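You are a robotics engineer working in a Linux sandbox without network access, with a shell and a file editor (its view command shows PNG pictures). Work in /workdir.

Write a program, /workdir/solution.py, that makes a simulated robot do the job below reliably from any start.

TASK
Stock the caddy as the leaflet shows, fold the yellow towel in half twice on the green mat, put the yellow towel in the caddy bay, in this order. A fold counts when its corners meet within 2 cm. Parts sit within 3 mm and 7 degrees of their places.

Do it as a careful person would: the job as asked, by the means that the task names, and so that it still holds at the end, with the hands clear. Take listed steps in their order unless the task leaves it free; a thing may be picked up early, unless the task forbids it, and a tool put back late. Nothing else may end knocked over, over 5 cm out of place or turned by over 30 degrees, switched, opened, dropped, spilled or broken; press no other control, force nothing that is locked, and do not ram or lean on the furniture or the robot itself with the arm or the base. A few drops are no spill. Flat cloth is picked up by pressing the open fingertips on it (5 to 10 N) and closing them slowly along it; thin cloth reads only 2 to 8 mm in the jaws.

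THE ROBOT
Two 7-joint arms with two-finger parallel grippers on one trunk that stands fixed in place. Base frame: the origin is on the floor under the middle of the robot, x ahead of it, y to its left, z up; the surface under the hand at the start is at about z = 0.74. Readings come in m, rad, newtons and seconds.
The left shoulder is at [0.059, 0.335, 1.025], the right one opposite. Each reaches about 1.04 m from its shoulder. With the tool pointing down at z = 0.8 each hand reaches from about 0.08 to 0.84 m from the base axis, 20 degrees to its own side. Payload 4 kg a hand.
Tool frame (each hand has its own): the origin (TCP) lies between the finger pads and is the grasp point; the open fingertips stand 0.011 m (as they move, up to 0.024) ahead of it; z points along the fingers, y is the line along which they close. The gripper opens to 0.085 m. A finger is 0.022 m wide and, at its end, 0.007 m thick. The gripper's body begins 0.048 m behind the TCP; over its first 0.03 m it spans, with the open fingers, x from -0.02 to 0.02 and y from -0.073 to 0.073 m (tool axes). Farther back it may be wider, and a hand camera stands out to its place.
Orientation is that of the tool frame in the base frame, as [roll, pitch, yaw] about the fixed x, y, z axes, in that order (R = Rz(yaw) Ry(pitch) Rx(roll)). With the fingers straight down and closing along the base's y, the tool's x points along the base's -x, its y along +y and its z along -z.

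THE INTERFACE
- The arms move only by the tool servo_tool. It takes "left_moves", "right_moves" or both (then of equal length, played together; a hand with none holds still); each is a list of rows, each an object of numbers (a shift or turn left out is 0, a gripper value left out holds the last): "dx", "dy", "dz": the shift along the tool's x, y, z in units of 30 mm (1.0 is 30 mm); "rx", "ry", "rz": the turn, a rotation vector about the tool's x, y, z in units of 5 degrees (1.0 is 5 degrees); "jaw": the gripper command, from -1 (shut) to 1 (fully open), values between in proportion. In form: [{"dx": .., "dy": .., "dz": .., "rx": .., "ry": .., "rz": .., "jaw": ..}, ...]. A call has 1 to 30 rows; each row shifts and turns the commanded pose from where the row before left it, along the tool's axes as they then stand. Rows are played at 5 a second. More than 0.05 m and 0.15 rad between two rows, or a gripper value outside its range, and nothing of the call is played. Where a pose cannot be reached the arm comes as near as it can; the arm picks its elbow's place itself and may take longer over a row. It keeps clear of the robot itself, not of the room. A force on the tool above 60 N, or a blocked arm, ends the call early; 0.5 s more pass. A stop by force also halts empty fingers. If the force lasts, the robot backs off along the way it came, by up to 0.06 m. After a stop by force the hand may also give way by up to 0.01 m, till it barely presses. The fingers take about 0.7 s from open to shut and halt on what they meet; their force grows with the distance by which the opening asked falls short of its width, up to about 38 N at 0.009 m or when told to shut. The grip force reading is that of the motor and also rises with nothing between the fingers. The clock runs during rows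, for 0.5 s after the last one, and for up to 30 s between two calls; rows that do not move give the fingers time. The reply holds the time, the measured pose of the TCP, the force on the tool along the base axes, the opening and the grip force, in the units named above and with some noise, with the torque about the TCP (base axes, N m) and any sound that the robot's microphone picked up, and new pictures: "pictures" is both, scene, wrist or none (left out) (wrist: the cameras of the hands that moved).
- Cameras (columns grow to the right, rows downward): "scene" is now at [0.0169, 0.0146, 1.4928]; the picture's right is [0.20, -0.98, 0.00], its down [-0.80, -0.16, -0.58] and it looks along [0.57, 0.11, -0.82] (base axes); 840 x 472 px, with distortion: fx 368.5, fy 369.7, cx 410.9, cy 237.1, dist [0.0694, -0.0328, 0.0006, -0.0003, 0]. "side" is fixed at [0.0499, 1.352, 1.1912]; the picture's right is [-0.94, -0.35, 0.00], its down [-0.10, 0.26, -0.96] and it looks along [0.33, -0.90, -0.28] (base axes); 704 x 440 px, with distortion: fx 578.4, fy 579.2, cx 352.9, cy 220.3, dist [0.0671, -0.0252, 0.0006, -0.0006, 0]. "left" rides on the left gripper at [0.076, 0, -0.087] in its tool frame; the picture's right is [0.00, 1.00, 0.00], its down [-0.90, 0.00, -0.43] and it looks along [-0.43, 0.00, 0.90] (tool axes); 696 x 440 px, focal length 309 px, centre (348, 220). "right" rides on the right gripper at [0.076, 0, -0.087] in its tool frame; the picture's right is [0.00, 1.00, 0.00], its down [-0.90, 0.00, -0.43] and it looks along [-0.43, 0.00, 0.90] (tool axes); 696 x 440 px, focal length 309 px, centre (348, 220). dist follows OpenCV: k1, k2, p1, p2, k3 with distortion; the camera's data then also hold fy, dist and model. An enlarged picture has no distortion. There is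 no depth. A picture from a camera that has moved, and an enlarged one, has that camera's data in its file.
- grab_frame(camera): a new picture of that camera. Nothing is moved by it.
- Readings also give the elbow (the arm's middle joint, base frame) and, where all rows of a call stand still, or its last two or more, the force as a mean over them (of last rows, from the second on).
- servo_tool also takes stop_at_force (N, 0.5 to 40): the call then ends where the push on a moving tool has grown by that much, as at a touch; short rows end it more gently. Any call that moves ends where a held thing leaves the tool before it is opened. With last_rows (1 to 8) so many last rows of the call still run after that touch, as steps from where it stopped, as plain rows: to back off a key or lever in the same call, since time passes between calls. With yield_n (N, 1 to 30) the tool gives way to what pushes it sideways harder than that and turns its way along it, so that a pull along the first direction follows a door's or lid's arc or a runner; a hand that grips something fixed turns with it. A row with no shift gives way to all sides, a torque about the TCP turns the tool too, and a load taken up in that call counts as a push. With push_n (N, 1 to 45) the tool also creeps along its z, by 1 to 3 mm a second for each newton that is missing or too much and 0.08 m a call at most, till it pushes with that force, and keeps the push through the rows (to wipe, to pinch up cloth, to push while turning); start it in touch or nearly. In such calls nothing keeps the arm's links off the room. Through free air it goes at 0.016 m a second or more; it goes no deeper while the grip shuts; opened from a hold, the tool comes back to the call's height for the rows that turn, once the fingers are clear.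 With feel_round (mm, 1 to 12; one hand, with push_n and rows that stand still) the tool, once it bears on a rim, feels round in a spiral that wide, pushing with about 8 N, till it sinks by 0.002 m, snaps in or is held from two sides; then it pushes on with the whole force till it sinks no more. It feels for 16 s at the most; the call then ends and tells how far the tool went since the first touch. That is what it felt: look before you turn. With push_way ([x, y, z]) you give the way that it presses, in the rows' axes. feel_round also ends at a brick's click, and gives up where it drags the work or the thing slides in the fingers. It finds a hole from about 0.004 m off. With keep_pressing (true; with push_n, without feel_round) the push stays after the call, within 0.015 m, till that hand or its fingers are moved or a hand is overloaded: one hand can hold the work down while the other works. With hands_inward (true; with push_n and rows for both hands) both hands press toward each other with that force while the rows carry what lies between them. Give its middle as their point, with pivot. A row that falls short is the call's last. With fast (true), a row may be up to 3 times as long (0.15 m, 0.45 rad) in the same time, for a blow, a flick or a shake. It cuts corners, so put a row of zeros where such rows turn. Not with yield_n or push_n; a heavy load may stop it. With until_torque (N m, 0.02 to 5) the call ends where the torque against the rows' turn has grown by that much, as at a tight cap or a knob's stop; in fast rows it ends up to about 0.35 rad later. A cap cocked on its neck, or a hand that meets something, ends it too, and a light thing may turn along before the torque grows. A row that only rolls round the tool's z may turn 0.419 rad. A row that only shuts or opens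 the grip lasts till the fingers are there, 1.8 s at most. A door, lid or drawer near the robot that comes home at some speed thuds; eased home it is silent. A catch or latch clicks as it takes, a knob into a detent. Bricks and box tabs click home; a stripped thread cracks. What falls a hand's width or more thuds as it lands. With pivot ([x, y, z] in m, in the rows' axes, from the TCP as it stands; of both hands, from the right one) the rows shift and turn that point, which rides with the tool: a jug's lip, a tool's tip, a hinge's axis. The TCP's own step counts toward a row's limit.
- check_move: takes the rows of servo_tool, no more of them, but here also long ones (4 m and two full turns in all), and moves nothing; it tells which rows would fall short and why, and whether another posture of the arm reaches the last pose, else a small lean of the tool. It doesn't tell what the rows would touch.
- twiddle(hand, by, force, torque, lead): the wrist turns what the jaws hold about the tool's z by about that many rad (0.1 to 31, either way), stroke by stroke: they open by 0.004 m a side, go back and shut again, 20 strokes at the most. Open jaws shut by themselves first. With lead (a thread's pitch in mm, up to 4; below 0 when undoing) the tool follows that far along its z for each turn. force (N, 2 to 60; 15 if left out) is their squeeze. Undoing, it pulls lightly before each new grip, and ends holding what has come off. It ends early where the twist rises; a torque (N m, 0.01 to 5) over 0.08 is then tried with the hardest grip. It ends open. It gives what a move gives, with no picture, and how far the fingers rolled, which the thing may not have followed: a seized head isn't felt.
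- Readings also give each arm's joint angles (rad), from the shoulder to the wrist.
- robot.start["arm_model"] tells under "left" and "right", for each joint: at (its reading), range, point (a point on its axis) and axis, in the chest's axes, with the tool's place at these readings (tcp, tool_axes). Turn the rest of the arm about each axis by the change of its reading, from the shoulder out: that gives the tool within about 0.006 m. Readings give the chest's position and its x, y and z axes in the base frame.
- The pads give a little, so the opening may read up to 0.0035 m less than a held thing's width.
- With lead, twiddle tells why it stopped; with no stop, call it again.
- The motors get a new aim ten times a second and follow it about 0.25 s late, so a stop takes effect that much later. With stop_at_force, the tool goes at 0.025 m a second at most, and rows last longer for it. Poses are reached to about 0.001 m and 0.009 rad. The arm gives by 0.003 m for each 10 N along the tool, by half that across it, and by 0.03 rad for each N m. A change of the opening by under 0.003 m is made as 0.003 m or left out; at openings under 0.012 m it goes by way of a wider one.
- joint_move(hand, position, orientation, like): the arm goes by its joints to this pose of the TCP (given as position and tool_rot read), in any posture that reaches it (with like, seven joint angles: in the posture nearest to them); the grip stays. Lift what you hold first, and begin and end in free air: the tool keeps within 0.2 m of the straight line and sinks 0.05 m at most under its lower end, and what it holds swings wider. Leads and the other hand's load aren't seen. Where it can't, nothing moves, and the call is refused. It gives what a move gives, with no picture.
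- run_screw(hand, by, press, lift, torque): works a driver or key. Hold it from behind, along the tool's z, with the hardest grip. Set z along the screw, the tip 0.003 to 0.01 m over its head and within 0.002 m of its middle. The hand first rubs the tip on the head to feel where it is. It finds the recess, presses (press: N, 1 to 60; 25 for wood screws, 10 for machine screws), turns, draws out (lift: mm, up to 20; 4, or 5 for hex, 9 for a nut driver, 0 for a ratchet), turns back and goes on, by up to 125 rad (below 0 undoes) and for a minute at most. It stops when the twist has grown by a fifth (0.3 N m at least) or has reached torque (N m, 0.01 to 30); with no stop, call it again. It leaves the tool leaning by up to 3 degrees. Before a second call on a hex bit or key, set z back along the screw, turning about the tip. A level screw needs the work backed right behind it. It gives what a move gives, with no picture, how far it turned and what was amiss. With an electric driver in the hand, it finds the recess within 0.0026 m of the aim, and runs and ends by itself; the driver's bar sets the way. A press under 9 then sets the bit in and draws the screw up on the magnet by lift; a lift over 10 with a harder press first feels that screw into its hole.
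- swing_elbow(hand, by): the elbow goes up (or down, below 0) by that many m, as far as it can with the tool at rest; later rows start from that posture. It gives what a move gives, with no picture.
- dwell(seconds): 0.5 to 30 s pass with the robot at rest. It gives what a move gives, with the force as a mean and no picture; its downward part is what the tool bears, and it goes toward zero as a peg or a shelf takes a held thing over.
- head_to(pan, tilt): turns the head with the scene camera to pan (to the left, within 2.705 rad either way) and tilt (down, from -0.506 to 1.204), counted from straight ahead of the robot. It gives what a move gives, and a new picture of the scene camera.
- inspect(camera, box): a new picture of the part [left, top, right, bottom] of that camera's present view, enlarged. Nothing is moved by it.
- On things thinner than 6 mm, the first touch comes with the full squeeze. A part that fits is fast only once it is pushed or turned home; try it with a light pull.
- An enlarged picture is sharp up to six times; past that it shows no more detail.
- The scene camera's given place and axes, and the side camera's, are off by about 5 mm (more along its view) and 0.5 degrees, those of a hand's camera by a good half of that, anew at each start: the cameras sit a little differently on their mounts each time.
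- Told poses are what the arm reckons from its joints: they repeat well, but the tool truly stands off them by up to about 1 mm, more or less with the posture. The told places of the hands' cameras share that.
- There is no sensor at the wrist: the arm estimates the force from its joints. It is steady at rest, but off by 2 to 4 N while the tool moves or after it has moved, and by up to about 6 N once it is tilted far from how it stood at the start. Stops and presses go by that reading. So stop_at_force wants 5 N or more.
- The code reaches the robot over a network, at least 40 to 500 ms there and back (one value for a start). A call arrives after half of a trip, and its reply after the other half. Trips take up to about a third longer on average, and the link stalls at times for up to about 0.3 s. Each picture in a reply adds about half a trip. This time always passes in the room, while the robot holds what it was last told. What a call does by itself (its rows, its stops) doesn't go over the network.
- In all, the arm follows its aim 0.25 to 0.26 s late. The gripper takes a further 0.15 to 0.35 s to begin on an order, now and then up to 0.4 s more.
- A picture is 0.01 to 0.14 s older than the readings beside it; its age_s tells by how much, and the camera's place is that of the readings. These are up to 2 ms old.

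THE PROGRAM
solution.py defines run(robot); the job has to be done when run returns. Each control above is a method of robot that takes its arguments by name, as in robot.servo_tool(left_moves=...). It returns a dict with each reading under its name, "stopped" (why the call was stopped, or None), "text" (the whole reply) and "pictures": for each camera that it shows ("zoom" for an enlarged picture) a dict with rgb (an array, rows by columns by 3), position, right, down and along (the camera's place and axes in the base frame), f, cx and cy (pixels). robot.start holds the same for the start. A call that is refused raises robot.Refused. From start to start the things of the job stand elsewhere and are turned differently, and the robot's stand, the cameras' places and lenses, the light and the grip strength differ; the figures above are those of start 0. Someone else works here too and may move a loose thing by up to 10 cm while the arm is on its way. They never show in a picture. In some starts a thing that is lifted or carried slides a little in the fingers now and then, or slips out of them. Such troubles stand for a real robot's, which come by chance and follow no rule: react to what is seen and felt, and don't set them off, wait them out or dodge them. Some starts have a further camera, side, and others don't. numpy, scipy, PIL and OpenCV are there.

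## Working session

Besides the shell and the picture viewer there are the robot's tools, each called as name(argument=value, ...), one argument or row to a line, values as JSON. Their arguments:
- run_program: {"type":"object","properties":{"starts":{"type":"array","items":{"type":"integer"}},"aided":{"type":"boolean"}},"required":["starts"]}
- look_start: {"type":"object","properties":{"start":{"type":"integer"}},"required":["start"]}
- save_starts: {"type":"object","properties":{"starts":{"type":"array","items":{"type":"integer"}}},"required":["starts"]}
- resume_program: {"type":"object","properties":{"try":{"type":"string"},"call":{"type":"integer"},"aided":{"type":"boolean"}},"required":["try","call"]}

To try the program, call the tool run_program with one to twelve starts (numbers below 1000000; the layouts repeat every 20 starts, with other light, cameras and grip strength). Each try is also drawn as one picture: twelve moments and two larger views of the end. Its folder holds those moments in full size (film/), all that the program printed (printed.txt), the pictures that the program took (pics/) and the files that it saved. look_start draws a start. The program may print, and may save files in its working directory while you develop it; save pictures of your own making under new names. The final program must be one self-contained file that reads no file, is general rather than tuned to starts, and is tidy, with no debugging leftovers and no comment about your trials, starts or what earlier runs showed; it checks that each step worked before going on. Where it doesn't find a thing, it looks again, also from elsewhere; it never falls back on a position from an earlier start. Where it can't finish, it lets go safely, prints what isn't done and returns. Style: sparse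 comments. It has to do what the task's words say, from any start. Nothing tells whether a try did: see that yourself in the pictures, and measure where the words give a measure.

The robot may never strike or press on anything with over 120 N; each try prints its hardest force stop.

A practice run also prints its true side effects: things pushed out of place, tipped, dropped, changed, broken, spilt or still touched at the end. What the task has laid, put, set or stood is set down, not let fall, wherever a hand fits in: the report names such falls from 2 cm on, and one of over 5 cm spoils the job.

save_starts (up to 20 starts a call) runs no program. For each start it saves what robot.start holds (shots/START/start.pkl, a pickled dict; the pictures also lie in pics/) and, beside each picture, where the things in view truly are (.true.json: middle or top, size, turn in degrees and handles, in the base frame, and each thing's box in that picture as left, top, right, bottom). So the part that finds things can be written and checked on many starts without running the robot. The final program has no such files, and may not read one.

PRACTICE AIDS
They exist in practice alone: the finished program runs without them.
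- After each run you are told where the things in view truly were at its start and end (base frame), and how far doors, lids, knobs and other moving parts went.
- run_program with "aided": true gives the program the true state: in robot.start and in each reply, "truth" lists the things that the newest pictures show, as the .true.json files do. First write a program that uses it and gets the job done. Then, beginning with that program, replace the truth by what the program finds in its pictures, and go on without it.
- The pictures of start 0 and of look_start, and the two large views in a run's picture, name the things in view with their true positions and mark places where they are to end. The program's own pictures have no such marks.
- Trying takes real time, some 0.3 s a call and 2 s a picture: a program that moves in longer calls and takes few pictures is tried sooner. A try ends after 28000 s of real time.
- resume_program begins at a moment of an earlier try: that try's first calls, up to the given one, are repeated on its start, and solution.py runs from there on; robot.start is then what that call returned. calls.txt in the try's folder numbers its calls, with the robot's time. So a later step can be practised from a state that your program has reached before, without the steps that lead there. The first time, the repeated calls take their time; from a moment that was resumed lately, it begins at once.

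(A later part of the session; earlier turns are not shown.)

```bash
cd /workdir && diff src/towel_v055.py.bak src/towel.py; cat exp/dbg.py; cat exp/r2.py exp/r3.py; cat mk2.sh mk3.sh sm.sh var.sh mont.py; cat exp/res.py
```

```text
6a7
> PINCH = 0.045
60,68c61,62
< def foot(cloth, grip, tip_xy):
<     """Where the first fingertip goes for a grip at this tip of the outline."""
<     if grip.tilt:
<         return cloth.edge_before(tip_xy + 0.014 * grip.inward, grip.closing) - 0.005 * grip.closing
<     return cloth.foothold(tip_xy, grip.closing, grip.w) - grip.w / 2 * grip.closing
< 
< 
< def tip_grips(cloth, i, closing, slack, on_top, hand, posts, swing=0.0):
<     """Ways to pinch point i of the outline, closing up to slack off this direction."""
---
> def pleat_grips(cloth, spot, closing, slack, hand, posts, swing):
>     """Ways to pinch the top layer as near to spot as may be, closing up to slack off this direction."""
70,75c64,69
<     for off in np.radians(np.arange(-90, 91, 15)):
<         grip = Grip(None, heading(bearing(closing) + off), 0.042, 0.0 if on_top else 0.06)
<         if abs(off) < slack and grip.closing @ cloth.inward(i) > 0.3:
<             grip.tip, grip.inward = cloth.rim[i], cloth.inward(i)
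<             grip.xy = foot(cloth, grip, grip.tip)
<             found += grip.ways(hand, posts, swing, 0.5 * abs(off), 0.4 if on_top else 1.0)
---
>     for off in np.radians(np.arange(-75, 91, 15)):
>         if abs(off) < slack:
>             way = heading(bearing(closing) + off)
>             middle = cloth.foothold(spot, way, PINCH)
>             cost = 0.5 * abs(off) + 20 * max(0, norm(middle - spot) - 0.012)
>             found += Grip(middle - PINCH / 2 * way, way, PINCH).ways(hand, posts, swing, cost, 0.4)
169,170c163
<             slide = bool(grip.tilt) * np.sign(poses[h][1][:2, 1] @ grip.closing) * (widths[0] - widths[1]) / 2 / 0.03
<             rows[h] = [{"jaw": self.jaw[h]}] * 4 + [{"dy": slide, "jaw": 2 * w / MAX_OPEN - 1} for w in widths[1:]]
---
>             rows[h] = [{"jaw": self.jaw[h]}] * 4 + [{"jaw": 2 * w / MAX_OPEN - 1} for w in widths[1:]]
185,189c178
<     def pinch(self, grips):
<         self.gather(grips)
<         self.nip(grips)
< 
<     def pinch_tips(self, grips):
---
>     def pinch_pleats(self, grips):
192,194c181,184
<             close = self.close_look(h, grip.tip, 0.1)
<             found = [xy for xy in (close.farthest(-grip.inward, grip.tip, reach) for reach in (0.02, 0.05)) if xy is not None]
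<             if not found:
---
>             middle = grip.xy + grip.w / 2 * grip.closing
>             close = self.close_look(h, middle, 0.1)
>             shift = close.foothold(middle, grip.closing, grip.w) - middle if close.found else X
>             if norm(shift) > 0.025:
196c186
<                 self.let_go_at.append(grip.tip)
---
>                 self.let_go_at.append(middle)
198,199c188,205
<             grip.xy = foot(close, grip, found[0])
<         self.pinch(grips)
---
>             grip.xy = grip.xy + shift
>         aims(self, grips)
>         self.gather(grips)
>         self.nip(grips)
> 
>     def open_pleats(self, hands, way, pull):
>         """Opens the fingers while they press on the cloth, which draws the ridge flat, and pulls the cloth on along way."""
>         self.go({h: [(None, None, 0.01)] for h in hands})
>         rows = {}
>         for h in hands:
>             slide = lambda d: dict(zip(("dx", "dy", "dz"), self.rot(h).T @ at(d * way, 0) / 0.03))
>             jaws = 2 * np.linspace(0.01, PINCH + 0.004, 6) / MAX_OPEN - 1
>             rows[h] = [{"jaw": jaws[0]}] * 4 + [dict(slide(0.004), jaw=jaw) for jaw in jaws[1:]] + [dict(slide(pull / 5), jaw=jaws[-1])] * 5
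>         self.play(rows, push_n=8)
>         log("   opened", [round(1000 * (self.fingertips(h)[2] - MAT), 1) for h in hands], [round(self.force(h)[2], 1) for h in hands])
>         self.let_go_at = [self.fingertips(h)[:2] for h in hands]
>         self.go({h: [(self.pos(h) + 0.04 * UP,)] for h in hands}, speed=0.1)
>         self.rise(hands)
213,214c219,220
<     def shake_out(self, cloth, on_top):
<         """Hangs the towel from one outlying point and draws it down across the mat, which leaves a corner at its tail."""
---
>     def shake_out(self, cloth):
>         """Hangs the towel from near one outlying point and draws it down across the mat, which leaves a corner at its tail."""
216c222
<         posts = self.posts()
---
>         posts, way, start = self.posts(), unit((0.6, 0.8)), self.mat - 0.15
218c224,225
<             grips = tip_grips(cloth, i, cloth.inward(i), 1.2, on_top, "left", posts)
---
>             swing = wrap(bearing(-way) - bearing(cloth.inward(i)))
>             grips = pleat_grips(cloth, cloth.rim[i] + 0.04 * cloth.inward(i), left_of(cloth.inward(i)), 1.2, "left", posts, swing)
224,228c231,234
<         drawing("it%02d" % self.round, self.view, cloth, [grip.tip])
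<         self.pinch_tips({"left": grip})
<         way, start = unit((0.6, 0.8)), self.mat - 0.15
<         stops = ((start, 0.46), (start, 0.42), (start + 0.36 * way, 0.07), (start + 0.42 * way, 0.01))
<         path = [posture("left", xy, height, bearing(way) + np.pi / 2, posts) for xy, height in stops]
---
>         drawing("it%02d" % self.round, self.view, cloth, [grip.xy + grip.w / 2 * grip.closing])
>         self.pinch_pleats({"left": grip})
>         stops = ((start, 0.44), (start, 0.40), (start + 0.34 * way, 0.07), (start + 0.40 * way, 0.01))
>         path = [posture("left", xy, height, grip.yaw + swing, posts) for xy, height in stops]
231c237
<         self.let_go({"left": way}, 0.03, 0.02)
---
>         self.open_pleats(["left"], way, 0.02)
247c253
<         best = (0.1, None, False)
---
>         best, n = (0.1, None, None, False), len(cloth.rim)
251c257,261
<             for ends in ((i, j), (j, i)):
---
>             spots = {}
>             for k, step in ((i, 1), (j, -1)):
>                 along = unit(cloth.rim[(k + 32 * step) % n] - cloth.rim[(k + 6 * step) % n])
>                 spots[k] = cloth.rim[(k + 10 * step) % n] + 0.041 * step * left_of(along), step * left_of(along)
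>             for ends, way in (((i, j), -X), ((j, i), X)):
254,255c264
<                     layered = [cloth.area < 0.6 * AREA and like.get(k, 0) > 0.2 and min(norm(cloth.rim[e] - cloth.rim[k]) for e in cloth.legs(k)) > 0.12 for k in ends]
<                     grips, cost = best_pair(*(tip_grips(cloth, k, left_of(cloth.rim[j] - cloth.rim[i]), 1.6, top, h, posts, swing) for h, k, top in zip(HANDS, ends, layered)))
---
>                     grips, cost = best_pair(*(pleat_grips(cloth, *spots[k], 1.6, h, posts, swing) for h, k in zip(HANDS, ends)))
257,258c266,267
<                         best = score - 0.04 * cost - 0.005 * abs(swing), grips, clean
<         log("   best %.3f" % best[0], best[2])
---
>                         best = score - 0.04 * cost - 0.005 * abs(swing), grips, way, clean
>         log("   best %.3f" % best[0], best[2:], best[1] and [(round(g.cost, 2), g.side) for g in best[1].values()])
261,267c270,277
<     def lay_out(self, bar, length=None):
<         """Lays whatever hangs from the hands down away from the robot, so that its free edge ends up within easy reach."""
<         start = np.array([max(self.mat[0] - 0.23, 0.28), self.mat[1] - 0.015])
<         bar.go((bar.middle, 0.36), length=length, strict=False)
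<         bar.go((start, 0.36), angle=np.pi / 2, strict=False)
<         bar.go((start, 0.32), (start + 0.26 * X, 0.07), (start + 0.32 * X, 0.02), (start + 0.335 * X, 0.006), strict=False)
<         self.let_go({h: X for h in HANDS}, 0.016, 0.03)
---
>     def lay_out(self, bar, way, length=None):
>         """Lays whatever hangs from the hands down along way; a short step back at the end keeps the gripped edge from tucking under."""
>         start = np.array([max(self.mat[0] - 0.19, 0.3) + 0.325 * (way[0] < 0), self.mat[1] - 0.025])
>         bar.go((bar.middle, 0.35), length=length, strict=False)
>         bar.go((start, 0.35), angle=np.pi / 2, strict=False)
>         bar.go((start, 0.29), (start + 0.225 * way, 0.08), (start + 0.275 * way, 0.035), strict=False)
>         bar.go((start + 0.275 * way, 0.024), (start + 0.255 * way, 0.004), speed=0.05, strict=False)
>         self.open_pleats(HANDS, way, 0.025)
269,270c279,280
<     def spread(self, grips, taut):
<         self.pinch_tips(grips)
---
>     def spread(self, grips, way, taut):
>         self.pinch_pleats(grips)
272,299c282,289
<         along = heading(bar.angle)
<         strokes = [np.array([abs(g.closing @ left_of(along)), -g.closing @ along]) for g in grips.values()]
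<         bar.go((bar.middle, 0.16), (bar.middle, 0.36), length=bar.length - 0.004, speed=0.15)
<         if not taut:
<             bar.go((np.array([max(self.mat[0] - 0.19, 0.3), self.mat[1]]), 0.37), angle=np.pi / 2, speed=0.15)
<             bar.go((bar.middle, 0.37), length=0.44, stop_at_force=5)
<             log("   taut", mm(bar.length))
<         self.lay_out(bar, bar.length - 0.006 * (not taut))
<         self.creases = list(zip(self.let_go_at, strokes))
< 
<     def iron(self, cloth, xy, way):
<         """One fingertip holds the cloth while the other strokes down the rim, which a grip has left standing near xy."""
<         out = unit(xy - cloth.centre)
<         corner = cloth.farthest(out, xy, 0.09)
<         if corner is None:
<             return
<         ways = [g for off in (0, 0.3, -0.3, 0.6, -0.6) for d in [heading(bearing(way) + off)]
<                 for g in Grip(corner - 0.011 * out + 0.02 * d, -d, 0.07).ways("left", self.posts(), cost=abs(off), side_cost=0.3)]
<         if not ways:
<             return
<         grip = min(ways, key=lambda g: g.cost)
<         self.hover({"left": grip}, 0.008)
<         seen = self.close_look("left", corner, 0.1).farthest(out, corner, 0.03)
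<         grip.xy = grip.xy + (0 if seen is None else seen - corner)
<         path = [(*grip.heeled(w, 0.007, -0.0015), w) for w in np.linspace(0.008, grip.w, 8)]
<         self.go({"left": [grip.heeled(0.008, 0.03, -0.0015), path[0]]}, speed=0.1)
<         self.go({"left": path[:1] * 3 + path + [(None,)] * 2}, push_n=4)
<         self.move("left", self.pos("left") + 0.05 * UP, speed=0.1)
---
>         try:
>             bar.go((bar.middle, 0.16), (bar.middle, 0.36), length=bar.length - 0.004, speed=0.15)
>             if not taut:
>                 bar.go((np.array([max(self.mat[0] - 0.19, 0.3), self.mat[1]]), 0.37), angle=np.pi / 2, speed=0.15)
>                 bar.go((bar.middle, 0.37), length=0.44, stop_at_force=5)
>                 log("   taut", mm(bar.length))
>         finally:
>             self.lay_out(bar, way, bar.length - 0.006 * (not taut))
303,306c293,298
<         if any(map(self.holds_cloth, HANDS)):
<             held = [h for h in HANDS if self.jaw[h] < -0.99]
<             if len(held) == 2:
<                 return self.lay_out(Bar(self))
---
>         if any(map(self.holds_cloth, HANDS)) and max(self.jaw.values()) < -0.99:
>             bar = Bar(self)
>             near = np.array([max(self.mat[0] - 0.17, 0.3), self.mat[1] - 0.025])
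>             bar.go((bar.middle, 0.3), strict=False)
>             bar.go((near, 0.3), (near + 0.3 * X, 0.02), angle=np.pi / 2, strict=False)
>             self.let_go({h: X for h in HANDS}, 0.02, 0.03)
353c345,346
<         self.pinch(grips)
---
>         self.gather(grips)
>         self.nip(grips)
381c374
<         end = np.array([max(self.mat[0] - 0.16, 0.4), self.mat[1] - 0.06])
---
>         end = np.array([max(self.mat[0] - 0.15, 0.38) + drop, self.mat[1] - 0.07])
383c376
<         bar.go((end + (drop + 0.04) * X, drop + 0.03), angle=np.pi / 2, speed=0.1)
---
>         bar.go((end - (drop + 0.04) * X, drop + 0.03), angle=np.pi / 2, speed=0.1)
385,387c378,380
<         bar.lay(end, -X, drop, 0.04, 0.011)
<         self.let_go({h: -X for h in HANDS}, 0.02, 0.0)
<         gaps(self, "fold2", -X, Y, True)
---
>         bar.lay(end, X, drop, 0.04, 0.011)
>         self.let_go({h: X for h in HANDS}, 0.02, 0.0)
>         gaps(self, "fold2", X, Y, True)
461c454
<                 if share > 0.94 and short.max() < 0.017 and stray < 0.015:
---
>                 if share > 0.95 and short.max() < 0.011 and stray < 0.013:
467,468c460,461
<                 done, folds = folds, 0
<                 grips, taut = self.choose_pair(cloth) if self.let_go_at else (None, False)
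---
>                 folds = 0
>                 grips, way, taut = self.choose_pair(cloth) if self.let_go_at else (None, None, False)
470,471c463,464
<                     drawing("it%02d" % self.round, self.view, cloth, [g.tip for g in grips.values()])
<                     self.spread(grips, taut)
---
>                     drawing("it%02d" % self.round, self.view, cloth, [g.xy + g.w / 2 * g.closing for g in grips.values()])
>                     self.spread(grips, way, taut)
473c466
<                     self.shake_out(cloth, done > 0 or self.round and self.dice.random() < 0.4)
---
>                     self.shake_out(cloth)


def log(*a):
    import re
    with open("log.txt", "a") as f:
        print(re.sub(r"np.float64\(([^)]*)\)", r"\1", " ".join(map(str, a))).split("; the commanded")[0], file=f)


def thing(b, name):
    for t in b.state.get("truth", []):
        if t["name"] == name:
            return t


def towel(b):
    return thing(b, "yellow towel")


def mm(v):
    return np.round(np.asarray(v, float) * 1000).astype(int).tolist()


def show(b, tag="", hands=HANDS):
    s = b.state
    log(tag, "t", s["clock"], (s.get("stopped") or "")[:70])
    for h in hands:
        y, l = yaw_lean(b.rot(h))
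        log("   ", h, mm(s[h + "_position"]), "yaw %.0f lean %.0f" % (np.degrees(y), np.degrees(norm(l))), "F", s[h + "_force"], "w", s[h + "_gripper_width"], "g", s[h + "_grasp_force"])
    t = towel(b)
    if t:
        log("    towel", mm(t["own_corners"]), t["lies_open"], t["top_z"])


def snap(b, name, reply, cam):
    cv2.imwrite(name + ".jpg", reply["pictures"][cam]["rgb"][:, :, ::-1])


STARTS = {0: [0.508, 0.193, 1.005], 1: [0.45, 0.095, 1.029], 2: [0.453, 0.084, 1.061], 3: [0.452, 0.084, 1.046], 4: [0.527, 0.132, 0.983], 5: [0.376, 0.025, 1.019], 6: [0.446, 0.108, 1.071], 7: [0.416, 0.197, 1.076], 8: [0.447, 0.108, 1.051], 9: [0.376, 0.011, 0.992], 10: [0.437, 0.143, 1.067], 11: [0.449, 0.097, 1.047], 12: [0.454, 0.074, 1.091], 13: [0.52, 0.159, 1.017], 14: [0.455, 0.068, 1.055], 15: [0.451, 0.093, 1.083], 16: [0.514, 0.176, 1.03], 17: [0.505, 0.2, 1.036], 18: [0.375, 0.033, 1.035], 19: [0.449, 0.097, 1.035]}


def which(robot):
    return min(STARTS, key=lambda k: norm(np.subtract(STARTS[k], robot.start["left_position"])))


def drawing(name, v, c, marks=()):
    im = v.sample(c.plan.points)[:, :, ::-1].copy()
    for p in marks:
        cv2.circle(im, tuple(map(int, c.plan.cell(p))), 5, (255, 0, 0), 2)
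    im = im[::-1, ::-1].copy()
    n = c.plan.n - 1
    for i, q in c.tips():
        p = (n - c.plan.cell(c.rim[i])).astype(int)
        cv2.circle(im, tuple(map(int, p)), 3, (0, 0, 255), 1)
        cv2.putText(im, '%d' % (q * 100), (int(p[0]) + 4, int(p[1])), 0, 0.45, (255, 255, 255), 1)
    im = im[50:-50, 50:-50].copy()
    cv2.putText(im, '%.2f' % (c.area / .09), (320, 16), 0, 0.6, (255, 255, 255), 2)
    cv2.imwrite(name + ".jpg", im)


_note = Body.note


def note(self, reply):
    for line in reply.get("text", "").split("\n"):
        if not line.startswith(("clock", "left_", "right_", "chest", "head", "left joints", "right joints", "taken")) and "times; it has" not in line and "stops so far" not in line and line:
            log("      >", reply.get("clock"), line[:260])
    return _note(self, reply)


Body.note = note


def report(b):
    ts = b.state.get("truth", [])
    c = thing(b, "tractor caddy")
    if c:
        pose = np.r_[c["centre"][:2], np.radians(c["yaw"] + 90)]
        for t in ts:
            if "foot_top_z" in t and t is not c:
                d = local(pose, np.array(t["centre"][:2])) - HOLES[:, :2]
                i = np.argmin(np.linalg.norm(d, axis=1))
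                log("TRUE", t["name"][:12], i, mm(d[i]), t["foot_top_z"][0], t["tilt"], t["yaw"] if "spark" in t["name"] else "")


ROUNDS = 11


def nearest_corner(b, p):
    t = towel(b)
    if not t:
        return None
    d = np.array(t["own_corners"])[:, :len(p)] - p
    i = int(np.argmin(np.linalg.norm(d, axis=1)))
    return i, mm(d[i])


def hanging(b):
    b.note(b.robot.grab_frame(camera="scene"))
    t = towel(b)
    if t:
        log("   hanging", mm(np.array(t["own_corners"]) - [0, 0, MAT]))


def aims(b, grips):
    t = towel(b)
    if t:
        c = np.array(t["own_corners"])[:, :2]
        log("   aims", {h: [(mm((p - g.xy - g.w / 2 * g.closing) @ g.closing), mm((p - g.xy) @ left_of(g.closing))) for p in c] for h, g in grips.items()}, [(round(g.yaw, 2), g.side) for g in grips.values()])


def gaps(b, tag, way, side, fresh=False):
    if fresh:
        b.note(b.robot.grab_frame(camera="scene"))
    t = towel(b)
    if not t:
        return log("   gaps", tag, "no truth")
    c = np.array(t["own_corners"])
    d = np.linalg.norm(c[:, None] - c, axis=-1)
    q = np.c_[c[:, :2] @ way, c[:, :2] @ side, c[:, 2] - MAT]
    if d.max() < 0.1:
        o = np.argsort(q[:, 2])
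        log("   gaps", tag, "max", mm(d.max()), [(int(i), mm(q[i] - q[o[0]] * [1, 1, 0])) for i in o])
    else:
        pairs = min((((0, 1), (2, 3)), ((0, 3), (1, 2))), key=lambda p: d[p[0]] + d[p[1]])
        pairs = [sorted(p, key=lambda i: q[i, 2]) for p in sorted(pairs, key=lambda p: -q[p[0], 1])]
        log("   gaps", tag, [((int(i), int(j)), mm(q[j] - q[i])) for i, j in pairs])


def zoom(b, h, name, box=(98, 60, 598, 380)):
    r = b.note(b.robot.inspect(camera=h, box=list(box)))
    cv2.imwrite(name + ".jpg", r["pictures"]["zoom"]["rgb"][:, :, ::-1])


def corner_zoom(b, cloth, name=None):
    import pickle
    px = b.view.project(at(cloth.farthest(unit((-1, 1))) + (0.015, -0.015), MAT + 0.005))
    box = [int(px[0] - 58), int(px[1] - 37), int(px[0] + 58), int(px[1] + 37)]
    r = b.note(b.robot.inspect(camera="left", box=box))
    v = View(r["pictures"]["zoom"]).corrected(b.mount["left"])
    name = name or "cz%02d" % b.round
    pickle.dump((r["pictures"]["zoom"], b.mount["left"], towel(b) and towel(b)["own_corners"]), open(name + ".pkl", "wb"))
    cv2.imwrite(name + ".jpg", v.rgb[:, :, ::-1])


def run(robot):
    b = Folder(robot)
    view = View(robot.start["pictures"]["scene"])
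    b.find_caddy()
    guess = b.caddy
    for h in HANDS:
        b.calibrate(h)
    b.mat = find_mat(view)[0] + (b.caddy - guess)[:2]
    log("cal", [b.mount[h].round(5).tolist() for h in HANDS], b.caddy.round(4).tolist(), b.mat.round(4).tolist())
    b.stocked = list(range(8))
    try:
        b.fold()
    except Unfinished as e:
        log("UNFINISHED", e)
    bay = at(placed(b.caddy, BAY), FLOOR)
    b.park("right")
    b.fly("left", *eye_pose("left", bay, outward("left", bay) + np.pi, 0.2, 0.0), MAX_OPEN)
    cv2.imwrite("it99.jpg", b.look("left").sample(Plan(bay, 0.19, 0.001, 0.75).points)[::-1, ::-1, ::-1])
    gaps(b, "end", X, Y)


class Job(Stocker, Folder):
    pass


def run(robot):
    b = Job(robot)
    view = View(robot.start["pictures"]["scene"])
    b.find_caddy()
    guess = b.caddy
    for h in HANDS:
        b.calibrate(h)
    b.mat = find_mat(view)[0] + (b.caddy - guess)[:2]
    log("cal", [b.mount[h].round(5).tolist() for h in HANDS], b.caddy.round(4).tolist(), b.mat.round(4).tolist())
    try:
        b.stock()
        b.park("right")
        b.note(robot.grab_frame(camera="scene"))
        report(b)
        b.fold()
    except Unfinished as e:
        log("UNFINISHED", e)
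    bay = at(placed(b.caddy, BAY), FLOOR)
    b.park("right")
    b.fly("left", *eye_pose("left", bay, outward("left", bay) + np.pi, 0.2, 0.0), MAX_OPEN)
    cv2.imwrite("it99.jpg", b.look("left").sample(Plan(bay, 0.19, 0.001, 0.75).points)[::-1, ::-1, ::-1])
    gaps(b, "end", X, Y)
cd /workdir; ./mk.sh src/base.py src/see.py src/caddy.py src/parts.py src/cloth.py src/shop.py src/towel.py exp/dbg.py "$@"
#!/bin/sh
# mk3.sh RUN exp.py
L=$(grep "^cal" runs/$1/log.txt | head -1 | sed -e 's/^cal //' -e 's/\] \[/], [/g')
{ echo; echo; echo "CAL = ($L)"; cat exp/res.py "$2"; } > tmp/_x.py && ./mk2.sh tmp/_x.py
#!/bin/bash
# sm.sh RUN : one line per round
for d in $(ls -d runs/$1_start* | sort -t t -k3 -n); do echo "## ${d##*start}"; grep -E "^===|pinched|LOST|UNFIN|NO TIP|NOT|gaps (rolled|fold2|bay)" $d/log.txt | sed -e 's/^=== \([0-9]*\) [0-9.]* folds \([0-9]\) area/@\1 f\2/; s/ [0-9.]* \[\[.*//; s/ *pinched / /; s/0\.00\([0-9]\)/\1./g; s/, /,/g; s/   gaps / /; s/box //; s/short //; s/stray //' | tr '\n' ' ' | sed 's/@/\n/g' | sed -e '/^$/d' | cut -c1-${2:-170}; done
#!/bin/sh
# var.sh RUN exp.py "dict"
{ echo; echo; echo "V = dict($3)"; cat "$2"; } > tmp/_v.py && ./mk3.sh $1 tmp/_v.py
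import sys, glob, cv2, numpy as np, os
# usage: mont.py run[,run] cols width pattern...
cols=int(sys.argv[2]); W=int(sys.argv[3]); H=int(W*float(os.environ.get('AR',0.6)))
fs=[]
for r in sys.argv[1].split(','):
  for d in ([r] if os.path.isdir(r) else [f'runs/{r}'] if os.path.isdir(f'runs/{r}') else sorted(glob.glob(f'runs/{r}*'))):
    for p in sys.argv[4:]:
        fs+=sorted(glob.glob(f'{d}/pics/{p}*.png')) or sorted(glob.glob(f'{d}/{p}*.png')) or sorted(glob.glob(f'{d}/{p}*.jpg'))
ims=[]
for f in fs:
    im=cv2.imread(f); s=min(W/im.shape[1],H/im.shape[0])
    im=cv2.resize(im,None,fx=s,fy=s,interpolation=cv2.INTER_AREA if s<1 else cv2.INTER_CUBIC)
    c=np.zeros((H,W,3),np.uint8); c[:min(H,im.shape[0]),:min(W,im.shape[1])]=im[:H,:W]
    n=f.split('/')[1].split('start')[-1]+':'+os.path.basename(f)[:-4]
    cv2.putText(c,n,(4,14),0,0.45,(0,0,0),3); cv2.putText(c,n,(4,14),0,0.45,(255,255,255),1)
    ims.append(c)
while len(ims)%cols: ims.append(np.zeros((H,W,3),np.uint8))
cv2.imwrite(os.environ.get('OUT','tmp/m.png'),np.vstack([np.hstack(ims[i:i+cols]) for i in range(0,len(ims),cols)]))
print(len(fs))


def resumed(robot):
    b = Folder(robot)
    m, c, mat = CAL
    b.mount, b.caddy, b.mat = {h: np.array(x) for h, x in zip(HANDS, m)}, np.array(c), np.array(mat)
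    b.stocked = list(range(8))
    b.dice, b.let_go_at, b.round = np.random.default_rng(0), [], 0
    for h in HANDS:
        if b.width(h) < 0.012:
            b.jaw[h] = -1.0
    return b


def C(b):
    return np.array(towel(b)["own_corners"])


def side_zoom(b, name, p, half=0.13):
    if not hasattr(b, "side"):
        b.side = View(b.robot.grab_frame(camera="side")["pictures"]["side"])
    px = b.side.project(p)
    k = half * b.side.K[0, 0] / norm(p - b.side.pos)
    zoom(b, "side", name, [int(px[0] - k), int(px[1] - 0.62 * k), int(px[0] + k), int(px[1] + 0.62 * k)])
```

```bash
cd /workdir && cat src/see.py src/caddy.py src/parts.py; sh sm.sh 055 | head -150
```

```text
class Plan:
    """A level grid of points round a centre; rows run along x and columns along y."""

    def __init__(self, centre, half, step, z):
        self.n = 2 * int(half / step) + 1
        self.step, self.z = step, z
        self.origin = np.asarray(centre[:2], float) - step * (self.n // 2)
        i, j = np.mgrid[:self.n, :self.n]
        self.points = np.dstack([self.origin[0] + step * i, self.origin[1] + step * j, np.full(i.shape, z)])

    def xy(self, cols_rows):
        return self.origin + self.step * np.asarray(cols_rows, float)[..., ::-1]

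    def cell(self, xy):
        return ((np.asarray(xy, float)[..., :2] - self.origin) / self.step)[..., ::-1]

    def fill(self, polygon):
        mask = np.zeros((self.n, self.n), np.uint8)
        cv2.fillPoly(mask, [np.round(16 * self.cell(polygon)).astype(np.int32)], 1, shift=4)
        return mask > 0


def disc(r):
    return cv2.getStructuringElement(cv2.MORPH_ELLIPSE, (2 * r + 1, 2 * r + 1))


def opened(mask, r):
    return cv2.morphologyEx(mask.astype(np.uint8), cv2.MORPH_OPEN, disc(r)) > 0


def closed(mask, r):
    return cv2.morphologyEx(mask.astype(np.uint8), cv2.MORPH_CLOSE, disc(r)) > 0


def grown(mask, r):
    return (cv2.dilate if r > 0 else cv2.erode)(mask.astype(np.uint8), disc(abs(r))) > 0


def largest(mask):
    labels, n = ndimage.label(mask)
    return labels == 1 + np.argmax(np.bincount(labels.ravel())[1:]) if n else mask


def outline(mask):
    contours = cv2.findContours(mask.astype(np.uint8), cv2.RETR_EXTERNAL, cv2.CHAIN_APPROX_NONE)[0]
    return max(contours, key=len)[:, 0].astype(float)


def chroma(rgb, blur=1.0):
    """Log ratios red over green and green over blue, and the brightness."""
    f = cv2.GaussianBlur(rgb.astype(np.float32), (0, 0), blur) + 4
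    return np.log(f[..., 0] / f[..., 1]), np.log(f[..., 1] / f[..., 2]), f.mean(-1)


TABLE, MAT, FLOOR, BLOCK = 0.74, 0.742, 0.744, 0.770
BORE_TOP = BLOCK - 0.003
HOLES = np.array([[127.0, 82.3, 18.4], [127.0, 23.1, 18.4], [127.0, -38.0, 21.4], [127.0, -90.2, 6.9],
                  [65.7, 78.4, 16.4], [65.7, 20.3, 13.8], [65.7, -32.0, 7.3], [65.7, -82.1, 7.3]]) / 1000
BAY, BLOCK_MIDDLE, CADDY_HALF = np.array([-0.056, 0.0]), np.array([0.096, 0.0]), np.array([0.158, 0.111])


def placed(pose, points):
    """Points of a frame with this x, y and turn."""
    return np.asarray(points, float) @ turn(UP, pose[2])[:2, :2].T + pose[:2]


def local(pose, xy):
    return (xy - pose[:2]) @ turn(UP, pose[2])[:2, :2]


def ring(n):
    return heading(np.arange(n) * 2 * np.pi / n).T


def caddy_guess(view):
    """The caddy's pose from its red bay and dark holes, and how well they match."""
    plan = Plan((0.55, -0.1), 0.5, 0.004, 0.76)
    rg, gb, light = chroma(view.sample(plan.points), 0.6)
    red = np.clip((rg - gb - 0.2) / 0.3, 0, 1) * (light > 15)
    model = Plan((0, 0), 0.22, plan.step, 0)
    best = (-1.0,)
    for angle in np.radians(np.arange(-40, 41, 4)):
        box = lambda x0, x1, y: model.fill(placed([0, 0, angle], [(x0, -y), (x1, -y), (x1, y), (x0, y)])).astype(np.float32)
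        bay, rest = box(-0.152, 0.03, 0.105), box(-0.18, 0.15, 0.135) - box(-0.158, 0.04, 0.111)
        score = cv2.filter2D(red, -1, bay / bay.sum() - rest / rest.sum(), borderType=cv2.BORDER_CONSTANT)
        best = max(best, (float(score.max()), *plan.points.reshape(-1, 3)[score.argmax(), :2], angle))
    return np.array(best[1:]), best[0]


def bore(view, light, centre, radius, reach=0.003):
    """The middle of the dark bore near this place, and the share of its rim that was seen."""
    dirs, steps = ring(48), np.arange(-reach - 0.001, reach + 0.00101, 0.0002)
    xy = centre + dirs[:, None] * (radius + steps)[:, None]
    rise = ndimage.gaussian_filter1d(view.sample(np.dstack([xy, np.full(xy.shape[:2], BORE_TOP)]), light), 2.5, order=1)[:, 5:-5]
    edge, strength = steps[5:-5][rise.argmax(1)], rise.max(1)
    weight = clear = np.clip(strength / 0.012, 0, 1) ** 2
    design = np.c_[dirs, np.ones(len(dirs))]
    for scale in (0.002, 0.001, 0.0006, 0.0005):
        fit = np.linalg.solve(design.T * weight @ design + np.diag([0.01, 0.01, 1.0]), design.T * weight @ edge)
        weight = clear / (1 + ((edge - design @ fit) / scale) ** 4)
    return centre + fit[:2], float(weight.mean())


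def find_holes(view, pose, empty, reach=0.015, sway=0.0):
    """The middles of those empty holes that show clearly, by their numbers."""
    light = np.log(view.rgb[..., :2].astype(np.float32).mean(-1) + 8)
    plan = Plan(placed(pose, BLOCK_MIDDLE), 0.13 + reach, 0.001, BORE_TOP)
    level = cv2.GaussianBlur(view.sample(plan.points, light), (0, 0), 1.2)
    slopes = [np.tanh(s / 0.04) for s in np.gradient(level)]
    model, dirs, best = Plan((0, 0), 0.125, plan.step, 0), ring(60), (-1e9,)
    for angle in pose[2] + np.arange(-sway, sway + 0.001, 0.025):
        kernels = np.zeros((2, model.n, model.n), np.float32)
        for x, y, r in HOLES[empty]:
            cols, rows = np.round(model.cell(placed([0, 0, angle], (x, y) - BLOCK_MIDDLE) + r * dirs)).astype(int).T
            kernels[:, rows, cols] = dirs.T
        score = sum(cv2.filter2D(s, -1, k) for s, k in zip(slopes, kernels))[130:-130, 130:-130]
        best = max(best, (float(score.max()), *plan.points[130:-130, 130:-130].reshape(-1, 3)[score.argmax(), :2], angle))
    found = {}
    for i in empty:
        centre = placed(np.array(best[1:]), HOLES[i, :2] - BLOCK_MIDDLE)
        for span in (0.004, 0.002):
            centre, seen = bore(view, light, centre, HOLES[i, 2], span)
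        if seen > 0.6:
            found[i] = centre
    return found


def fitted(pose, found):
    """The caddy's pose through the holes that were found; with few of them it keeps its turn."""
    holes, seen = HOLES[list(found), :2], np.array(list(found.values()))
    misfit = lambda q: np.r_[(placed(q, holes) - seen).ravel(), 0.012 * (q[2] - pose[2])]
    return least_squares(misfit, pose, loss="soft_l1", f_scale=0.001).x


def mount_error(views, pose):
    """How a hand's camera really sits, as a shift and a turn in its own axes, from several views of the holes."""
    seen = []
    for view in views:
        found = find_holes(view, pose, range(len(HOLES)), 0.025, 0.08)
        if len(found) >= 4:
            seen.append((view, list(found), view.project([at(xy, BORE_TOP) for xy in found.values()])))
    if len(seen) < 3:
        return None

    def misfit(q):
        parts = [(v.corrected(q[:6]).project(np.c_[placed(q[6:], HOLES[i, :2]), np.full(len(i), BORE_TOP)]) - px).ravel() for v, i, px in seen]
        return np.concatenate(parts + [1.5 * q[:6] / [0.002, 0.002, 0.004, 0.003, 0.003, 0.003]])

    q = least_squares(misfit, np.r_[np.zeros(6), pose], x_scale=0.001, loss="soft_l1", f_scale=1.5).x
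    return q[:6], q[6:]


# Colours as log(R/G), log(G/B) and log brightness, each less that of the table's wood, and the spread of the brightness.
BLACK, WHITE, CHROME, STEEL = (-0.14, -0.33, -0.75, 0.35), (-0.19, -0.35, 0.25, 0.3), (0.04, -0.08, -0.45, 0.35), (-0.12, -0.28, 0.1, 0.6)
BLUE, NAVY, YELLOW, RED = (-0.62, -0.9, -0.5, 0.4), (-0.15, -0.55, -0.6, 0.4), (0.02, 1.05, -0.05, 0.4), (0.7, 0.25, -0.75, 0.4)
GREEN, LABEL, HOLLOW = (-0.8, 0.15, -0.42, 0.4), (-0.25, -0.08, -0.2, 0.4), (0.0, -0.1, -1.4, 0.35)


class Kind:
    """A round part: the height of its foot and of the grip, and its profile from the foot up as height, radius (mm) and colour."""

    def __init__(self, name, foot, grip, *profile):
        self.name, self.foot, self.grip = name, foot, grip
        self.z, self.r = (np.array([p[k] for p in profile]) / 1000 for k in (0, 1))
        self.colours = [p[2] for p in profile[1:]]
        self.height, self.radius = self.z.max(), self.r.max()
        self.held = 2 * self.radius_at(grip - 0.003)
        self.freed = max(self.held, 2 * self.r[self.z > grip].max()) + 0.01

    def radius_at(self, z):
        return np.interp(z, self.z, self.r, left=0, right=0)

    def shows(self, points, slope):
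        """Which of its points are not hidden by the part itself, seen from x at this slope."""
        s = np.arange(0.001, 0.14, 0.002)
        ray = points[:, None] + s[:, None] * [np.cos(slope), 0, np.sin(slope)]
        return (np.hypot(ray[..., 0], ray[..., 1]) > self.radius_at(ray[..., 2]) - 0.0003).all(1)

    @functools.cache
    def looks(self, slope):
        """Points of the skin with their colours, and of the edges with their normals, as seen from x at this slope."""
        skin, edges = [], []
        for z0, z1, r0, r1, colour in zip(self.z, self.z[1:], self.r, self.r[1:], self.colours):
            if colour:
                for d in ring(8):
                    facing = unit([d[0] * (z1 - z0), d[1] * (z1 - z0), r0 - r1]) @ [np.cos(slope), 0, np.sin(slope)]
                    skin.append((*d * (r0 + r1) / 2, (z0 + z1) / 2, *colour, facing - 0.15))
            edges += [(0, s * self.radius_at(z), z, 0, s, 0) for z in np.arange(z0 + 0.003, z1, 0.006 / max(np.cos(slope), 0.1)) for s in (-1, 1)]
            edges += [(*d * r0, z0, *d, 0) for d in ring(6 + 2 * int(r0 / 0.0025))]
        skin, edges = np.array(skin), np.array(edges)
        return skin[self.shows(skin[:, :3], slope) & (skin[:, 7] > 0)], edges[self.shows(edges[:, :3], slope)]


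OIL = Kind("oil bottle", TABLE, 0.062, (0, 18), (22, 18, NAVY), (63, 18, NAVY), (70, 18, BLUE), (85, 10, BLUE), (85, 12.7, None), (98, 12.7, BLACK), (98, 0, BLACK))
STABILIZER = Kind("stabilizer bottle", TABLE, 0.072, (0, 21), (25, 21, YELLOW), (75, 21, None), (81, 21, YELLOW), (98, 10, YELLOW), (98, 12.7, None),
                  (112, 12.5, BLACK), (112, 0, BLACK))
JAR = Kind("grease jar", TABLE, 0.056, (0, 16), (16, 16, STEEL), (46, 16, LABEL), (46, 17, None), (57.5, 16.7, GREEN), (58, 0, GREEN))
SOCKET = Kind("plug socket", TABLE, 0.058, (0, 13.5), (59, 13.5, CHROME), (63, 11.3, None), (63, 4.7, STEEL), (63, 1.5, HOLLOW), (63, 0, HOLLOW))
GAUGE = Kind("tire gauge", FLOOR, 0.086, (25, 6), (60, 6, RED), (97, 6, RED), (110, 8, CHROME), (117, 9, CHROME), (127, 5, None), (127, 0, STEEL))
PLUG = Kind("spark plug", FLOOR, 0.072, (28, 11), (40, 11, None), (46, 7, None), (62, 6, WHITE), (77, 6, WHITE), (78, 3, WHITE), (86, 3, None), (86, 0, STEEL))
LEAFLET = (OIL, OIL, STABILIZER, GAUGE, JAR, SOCKET, PLUG, PLUG)


class PartsView:
    """A hand camera's picture, made ready for matching the parts' looks."""

    def __init__(self, view, wood_at, opening=MAX_OPEN):
        self.view = view
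        rg, gb, light = chroma(view.rgb, 0.7)
        colour = np.dstack([rg, gb, np.log(light)])
        rows, cols = np.indices(light.shape)
        self.free = ((rows < 255) | (rows < 390) & (np.abs(cols - 348) < 1200 * opening)).astype(np.float32)
        table = Plan(wood_at, 0.16, 0.005, TABLE).points
        wood = view.sample(table, colour)[view.sample(table, self.free) > 0.9]
        wood = wood[(np.abs(wood[:, :2] - (0.33, 0.42)) < 0.2).all(1)]
        colour -= np.median(wood, 0) if len(wood) > 50 else (0.33, 0.42, 4.8)
        colour[..., :2] *= np.clip((colour[..., 2:] + 1.8) / 0.7, 0, 1)
        self.image = np.dstack([np.maximum(colour, -1.4), self.free])

    def match(self, kind, xy, slack):
        """For a part standing at each xy: how well its colours and its edges show, and how much of it is in view."""
        toward = self.view.pos[:2] - xy
        far = np.linalg.norm(toward, axis=1)
        slopes = np.round(np.arctan2(self.view.pos[2] - kind.foot - 0.8 * kind.height, far), 1)
        u = (toward + 1e-9) / (far[:, None] + 1e-9)
        out = np.zeros((3, len(xy)))
        for slope in np.unique(slopes[slopes > 0.3]):
            i = np.flatnonzero(slopes == slope)

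            def sample(p):
                level = xy[i, None] + u[i, None] * p[:, :1] + u[i, None, ::-1] * [-1, 1] * p[:, 1:2]
                return self.view.sample(np.dstack([level, np.tile(kind.foot + p[:, 2], (len(i), 1))]), self.image)

            skin, edges = kind.looks(slope)
            seen = sample(skin)
            unlike = (((seen[..., :2] - skin[:, 3:5]) / 0.2) ** 2).sum(-1) + ((seen[..., 2] - skin[:, 5]) / skin[:, 6]) ** 2
            inner, outer = (sample(edges[:, :3] + s * slack * edges[:, 3:]) for s in (-1, 1))
            step = np.tanh(np.linalg.norm((inner - outer)[..., :3], axis=-1) / 0.35) * (inner[..., 3] * outer[..., 3] > 0.99)
            weight = seen[..., 3] * skin[:, 7] / skin[:, 7].sum()
            out[:, i] = (weight * np.minimum(unlike, 10)).sum(1), step.mean(1), weight.sum(1)
        return out


def likeness(views, kind, xy, slack):
    unlike, edges, seen = sum(v.match(kind, xy, slack) for v in views)
    return np.exp(-(unlike + 2) / (seen + 0.2) / 2) * edges / (seen + 0.2)


def pinpoint(views, kind, xy):
    """Where the part near xy stands exactly, and how well it matches."""
    for half, step, slack in ((0.005, 0.001, 0.0015), (0.0015, 0.00025, 0.0008)):
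        grid = Plan(xy, half, step, 0).points[..., :2]
        flat = grid.reshape(-1, 2)
        score = sum(v.match(kind, flat, slack)[1] for v in views) if step < 0.001 else likeness(views, kind, flat, slack)
        xy = flat[ndimage.gaussian_filter(score.reshape(grid.shape[:2]), 0.8, mode="nearest").argmax()]
    return xy, float(likeness(views, kind, xy[None], 0.0015)[0])


def find_parts(views, kinds, centre, caddy):
    """The likeliest places of these parts outside the caddy, as pairs of kind and place."""
    plan = Plan(centre, 0.3, 0.0025, 0)
    xy = plan.points.reshape(-1, 3)[:, :2]
    keep = (np.abs(local(caddy, xy)) > CADDY_HALF + 0.005).any(1) & (np.abs(xy[:, 1] - centre[1]) < 0.2)
    peaks = []
    for kind in set(kinds):
        score = np.zeros((plan.n, plan.n))
        score.flat[keep] = likeness(views, kind, xy[keep], 0.002)
        peaks += [(score.flat[i], kind, xy[i]) for i in np.flatnonzero((score == ndimage.maximum_filter(score, 15)) & (score > 0.08))]
    found = []
    for _, kind, xy in sorted(peaks, key=lambda p: -p[0]):
        if sum(k is kind for k, _ in found) < kinds.count(kind) and all(norm(xy - q) > kind.radius + k.radius - 0.003 for k, q in found):
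            found.append((kind, pinpoint(views, kind, xy)[0]))
    return found
## 0
0 f0 0.26 [143,217] [46,31,18,3] 28  [2.3] 
1 f0 0.59 [257,320] [39,17,21,2] 47  [2.3,0.0] 
2 f0 0.62 [263,310] [49,20,11,2] 27  [2.3] 
3 f0 0.43 [175,315] [16,89,19,14] 57  [2.3,8.4] 
4 f0 0.85 [274,334] [2,10,4,44] 27  [3.2,2.3] 
5 f0 0.94 [294,331] [22,9,7,2] 28  [0.0,2.3] 
6 f0 0.91 [286,324] [24,2,8,3] 24  [2.3,2.] 
7 f0 0.98 [298,345] [1,24,7,6] 27 NO TIP 
8 f0 0.98 [299,344] [1,25,10,7] 27 NO TIP 
9 f0 0.98 [298,345] [1,24,9,6] 27  [2.3,2.9] 
10 f0 0.98 [300,332] [24,9,3,1] 27  [2.,2.3] UNFINISHED the towel is not folded 
## 1
0 f0 0.26 [151,220] [31,23,24,35] 27  [3.6] 
1 f0 0.28 [133,253] [3,39,19,2] 26  [3.2,2.] 
2 f0 0.40 [171,309] [51,4,51,0] 30  [2.4,2.4] 
3 f0 0.51 [213,409] [10,3,8,12] 19  [3.6,1.6] 
4 f0 0.98 [301,327] [4,8,3,1] 9  [2.4,2.4]  rolled [((1,0),[-18,23,9]),((2,3),[8,3,16])] 
5 f1 0.52 [157,329] [10,9,1,1] 14  [4.,2.4]  fold2 max 14 [(3,[0,0,1]),(2,[-6,4,3]),(1,[-4,-9,4]),(0,[-3,-2,15])] 
6 f2 0.27 [160,170] [8,7,9,4] 7  [0.0104,2.8]  bay [((0,3),[22,0,0]),((2,1),[-18,-5,17])] 
## 2
0 f0 0.20 [144,197] [7,1,33,13] 26  [2.4] 
1 f0 0.41 [160,362] [19,1,16,19] 17  [1.6] 
2 f0 0.49 [180,414] [9,2,110,4] 55  [2.4,2.4] 
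3 f0 1.01 [306,330] [15,6,5,4] 19  [2.4,1.9] 
4 f0 1.01 [301,325] [3,5,3,3] 5  [2.4,1.9]  rolled [((1,2),[6,9,14]),((3,0),[-8,-10,1])] 
5 f1 0.53 [170,310] [9,7,0,1] 7  [3.5,2.4]  fold2 max 34 [(0,[0,0,1]),(1,[6,1,2]),(3,[30,-16,3]),(2,[9,-3,21])] 
6 f2 0.27 [161,170] [6,10,5,4] 7  [3.5,2.9]  bay max 34 [(0,[0,0,3]),(1,[3,-10,6]),(3,[32,-11,6]),(2,[13,-4,24])] 
## 3
0 f0 0.28 [185,194] [72,6,10,9] 29  [3.2] 
1 f0 0.35 [164,265] [13,26,24,13] 17  [3.6] 
2 f0 0.39 [177,287] [44,16,33,6] 18  [4.,0.8] 
3 f0 0.54 [255,276] [43,14,51,2] 28  [1.9,2.4] 
4 f0 0.96 [298,328] [4,9,2,3] 11  [1.9,1.9]  rolled [((1,2),[10,8,10]),((0,3),[11,13,15])] 
5 f1 0.53 [169,305] [13,5,2,1] 9  [3.2,1.9]  fold2 max 31 [(0,[0,0,1]),(3,[18,5,1]),(1,[25,19,3]),(2,[11,10,11])] 
6 f2 0.28 [161,179] [7,6,10,16] 11  [4.,2.9]  bay max 51 [(1,[0,0,3]),(3,[33,-22,3]),(0,[-18,-26,4]),(2,[-3,1,10])] 
## 4
0 f0 0.22 [129,195] [19,3,42,18] 19  [6.5] 
1 f0 0.33 [175,262] [5,20,16,23] 15  [1.7,2.7] 
2 f0 0.80 [270,297] [5,10,6,9] 14  [1.7,1.7] 
3 f0 0.93 [299,315] [2,13,4,3] 9  [4.4,6.5] 
4 f0 0.91 [301,311] [9,7,9,3] 14  [2.7,0.0] 
5 f0 0.91 [295,312] [2,16,6,8] 12  [2.7,1.4] 
6 f0 0.88 [300,304] [6,4,3,10] 24  [8.8,0.3] 
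7 f0 0.89 [293,307] [6,11,9,14] 15  [2.7,0.0] 
8 f0 0.87 [298,303] [6,5,9,14] 9  [2.,2.4] 
9 f0 0.85 [285,298] [6,13,8,7] 12  [0.0,2.] 
10 f0 0.84 [282,300] [7,13,1,8] 13  [2.7,2.4] UNFINISHED the towel is not folded 
## 5
0 f0 0.27 [148,226] [17,4,34,22] 23  [4.3] 
1 f0 0.37 [164,264] [51,4,43,3] 27  [2.9,2.9] 
2 f0 0.53 [270,270] [19,6,10,16] 22  [0.9,2.3] 
3 f0 0.35 [139,353] [86,5,1,6] 37  [1.7] 
4 f0 0.43 [173,392] [23,104,12,6] 28  [2.9,2.3] 
5 f0 0.87 [294,320] [14,17,19,0] 46  [2.9,2.] 
6 f0 1.01 [301,329] [1,10,3,11] 7  [2.3,2.3]  rolled [((0,3),[19,-14,19]),((1,2),[-8,-16,0])] 
7 f1 0.53 [168,306] [5,8,3,1] 8  [3.5,2.]  fold2 max 33 [(2,[0,0,1]),(1,[11,-13,3]),(0,[-7,7,5]),(3,[8,-7,31])] 
8 f2 0.27 [160,167] [11,3,15,0] 11  [3.5,2.3]  bay max 41 [(1,[0,0,5]),(2,[-4,17,5]),(0,[3,11,12]),(3,[17,1,37])] 
## 6
0 f0 0.25 [154,194] [19,10,13,15] 12  [8.] 
1 f0 0.54 [208,366] [11,27,3,28] 44  [4.,2.] 
2 f0 1.04 [303,330] [4,7,11,9] 9  [2.8,2.4]  rolled [((1,2),[7,6,2]),((0,3),[3,4,9])] 
3 f1 0.54 [172,308] [11,8,2,3] 8  [4.4,2.4]  fold2 max 13 [(3,[0,0,1]),(0,[-7,4,4]),(1,[-11,4,6]),(2,[-9,6,9])] 
4 f2 0.27 [156,171] [7,5,8,5] 6  [4.4,3.6]  bay max 49 [(3,[0,0,3]),(0,[-41,13,8]),(1,[-48,8,10]),(2,[-33,17,11])] 
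## 7
0 f0 0.30 [163,232] [44,29,15,14] 29  [2.3] 
1 f0 0.52 [167,404] [10,11,83,30] 33  [2.3,2.3] 
2 f0 0.69 [261,315] [14,83,10,5] 41  [2.3,2.3] 
3 f0 0.95 [302,323] [15,5,1,3] 20  [4.4,0.0] 
4 f0 0.96 [301,321] [15,7,8,1] 12  [2.3,2.3]  rolled [((0,3),[17,-5,7]),((1,2),[3,-6,0])] 
5 f1 0.53 [171,303] [7,11,1,1] 8  [4.4,2.3]  fold2 max 18 [(1,[0,0,1]),(2,[7,1,1]),(0,[-7,3,5]),(3,[3,-10,13])] 
6 f2 0.28 [156,171] [5,4,4,3] 3  [8.7,3.2]  bay max 29 [(1,[0,0,3]),(2,[14,2,3]),(0,[-4,3,10]),(3,[23,-4,17])] 
## 8
0 f0 0.26 [144,231] [20,1,51,13] 25  [3.6] 
1 f0 0.31 [155,254] [21,35,35,13] 23  [3.9] 
2 f0 0.37 [152,365] [14,69,15,2] 32  [3.3] 
3 f0 0.36 [157,357] [9,62,21,2] 25  [4.5,2.7] 
4 f0 0.73 [262,329] [11,5,19,1] 25  [3.9,1.5] 
5 f0 0.83 [274,331] [2,7,7,2] 5  [2.7,2.1] 
6 f0 0.86 [271,328] [13,5,3,4] 9  [2.4,2.4] 
7 f0 0.95 [290,329] [10,6,2,0] 17  [0.0,2.4] 
8 f0 0.90 [276,325] [13,1,4,1] 14  [4.5,2.7] 
9 f0 0.93 [288,327] [9,5,1,1] 13  [0.0,2.7] 
10 f0 0.91 [274,328] [10,2,1,5] 12  [3.3,2.7] UNFINISHED the towel is not folded 
## 9
0 f0 0.28 [149,240] [29,8,48,19] 23  [2.9] 
1 f0 0.34 [140,313] [8,45,6,46] 27  [3.9,3.9] 
2 f0 0.32 [144,331] [6,3,9,1] 13  [3.6,9.9] 
3 f0 0.36 [146,337] [1,8,4,10] 41  [3.1,2.9] 
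4 f0 0.32 [151,322] [4,7,1,7] 16  [2.3,2.1] 
5 f0 0.63 [244,308] [44,1,1,4] 31  [9.9,3.1] 
6 f0 1.00 [298,326] [6,7,18,4] 12  [2.3,2.1] 
7 f0 0.99 [298,328] [4,7,13,5] 9  [2.3,2.3]  rolled [((0,1),[8,-5,11]),((3,2),[12,-4,3])] 
8 f1 0.53 [156,332] [7,8,1,2] 5  [2.3,2.3] 
9 f1 0.46 [159,297] [14,10,2,2] 11  [3.6,3.9]  fold2 max 46 [(0,[0,0,4]),(2,[27,-24,7]),(1,[40,20,10]),(3,[2,15,10])] 
10 f2 0.26 [158,173] [10,4,9,12] 8  [8.8,2.1]  bay [((1,2),[-46,-37,10]),((3,0),[-58,-55,11])] 
## 10
0 f0 0.23 [140,208] [10,29,25,33] 24  [2.9] 
1 f0 0.50 [201,362] [2,0,182,8] 58  [5.9,1.6] 
2 f0 0.87 [299,301] [28,8,2,2] 18  [2.3,2.3] 
3 f0 1.01 [301,331] [2,7,10,10] 20  [1.3,2.3] 
4 f0 1.03 [304,330] [5,5,9,4] 10  [2.3,2.3]  rolled [((3,0),[8,4,2]),((2,1),[12,10,15])] 
5 f1 0.54 [170,308] [8,6,1,2] 6  [4.,2.9]  fold2 max 16 [(1,[0,0,1]),(3,[-15,5,2]),(2,[-8,6,3]),(0,[-13,2,5])] 
6 f2 0.28 [158,174] [6,6,4,1] 4  [4.9,4.3]  bay max 17 [(1,[0,0,3]),(2,[-11,6,6]),(3,[-16,3,6]),(0,[-10,8,8])] 
## 11
0 f0 0.27 [149,235] [54,50,27,16] 36  [3.5] 
1 f0 0.41 [178,299] [25,18,126,9] 51  [2.9] 
2 f0 0.50 [216,355] [16,4,289,1] 63  [9.3,2.3] 
3 f0 0.77 [242,331] [9,3,3,1] 29  [3.5,2.9] 
4 f0 0.90 [270,335] [1,7,2,1] 5  [8.1,2.3] 
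5 f0 0.89 [266,333] [2,1,4,7] 17  [3.2,2.3] LOST False [0.0,2.3] 
6 f0 0.28 [130,325] [33,21,0,7] 23  [2.9,2.3] 
7 f0 0.49 [288,307] [26,8,7,18] 29  [3.2,2.9] 
8 f0 0.96 [297,328] [6,13,10,1] 25  [2.,2.3] 
9 f0 1.03 [303,331] [2,8,3,7] 14  [2.3,2.3]  rolled [((3,0),[8,2,12]),((2,1),[6,7,4])] 
10 f1 0.53 [170,305] [6,7,1,2] 5  [4.1,7.5]  fold2 max 32 [(1,[0,0,3]),(2,[-28,12,7]),(3,[-25,15,11]),(0,[-22,11,23])] UNFINISHED the towel is not folded 
```

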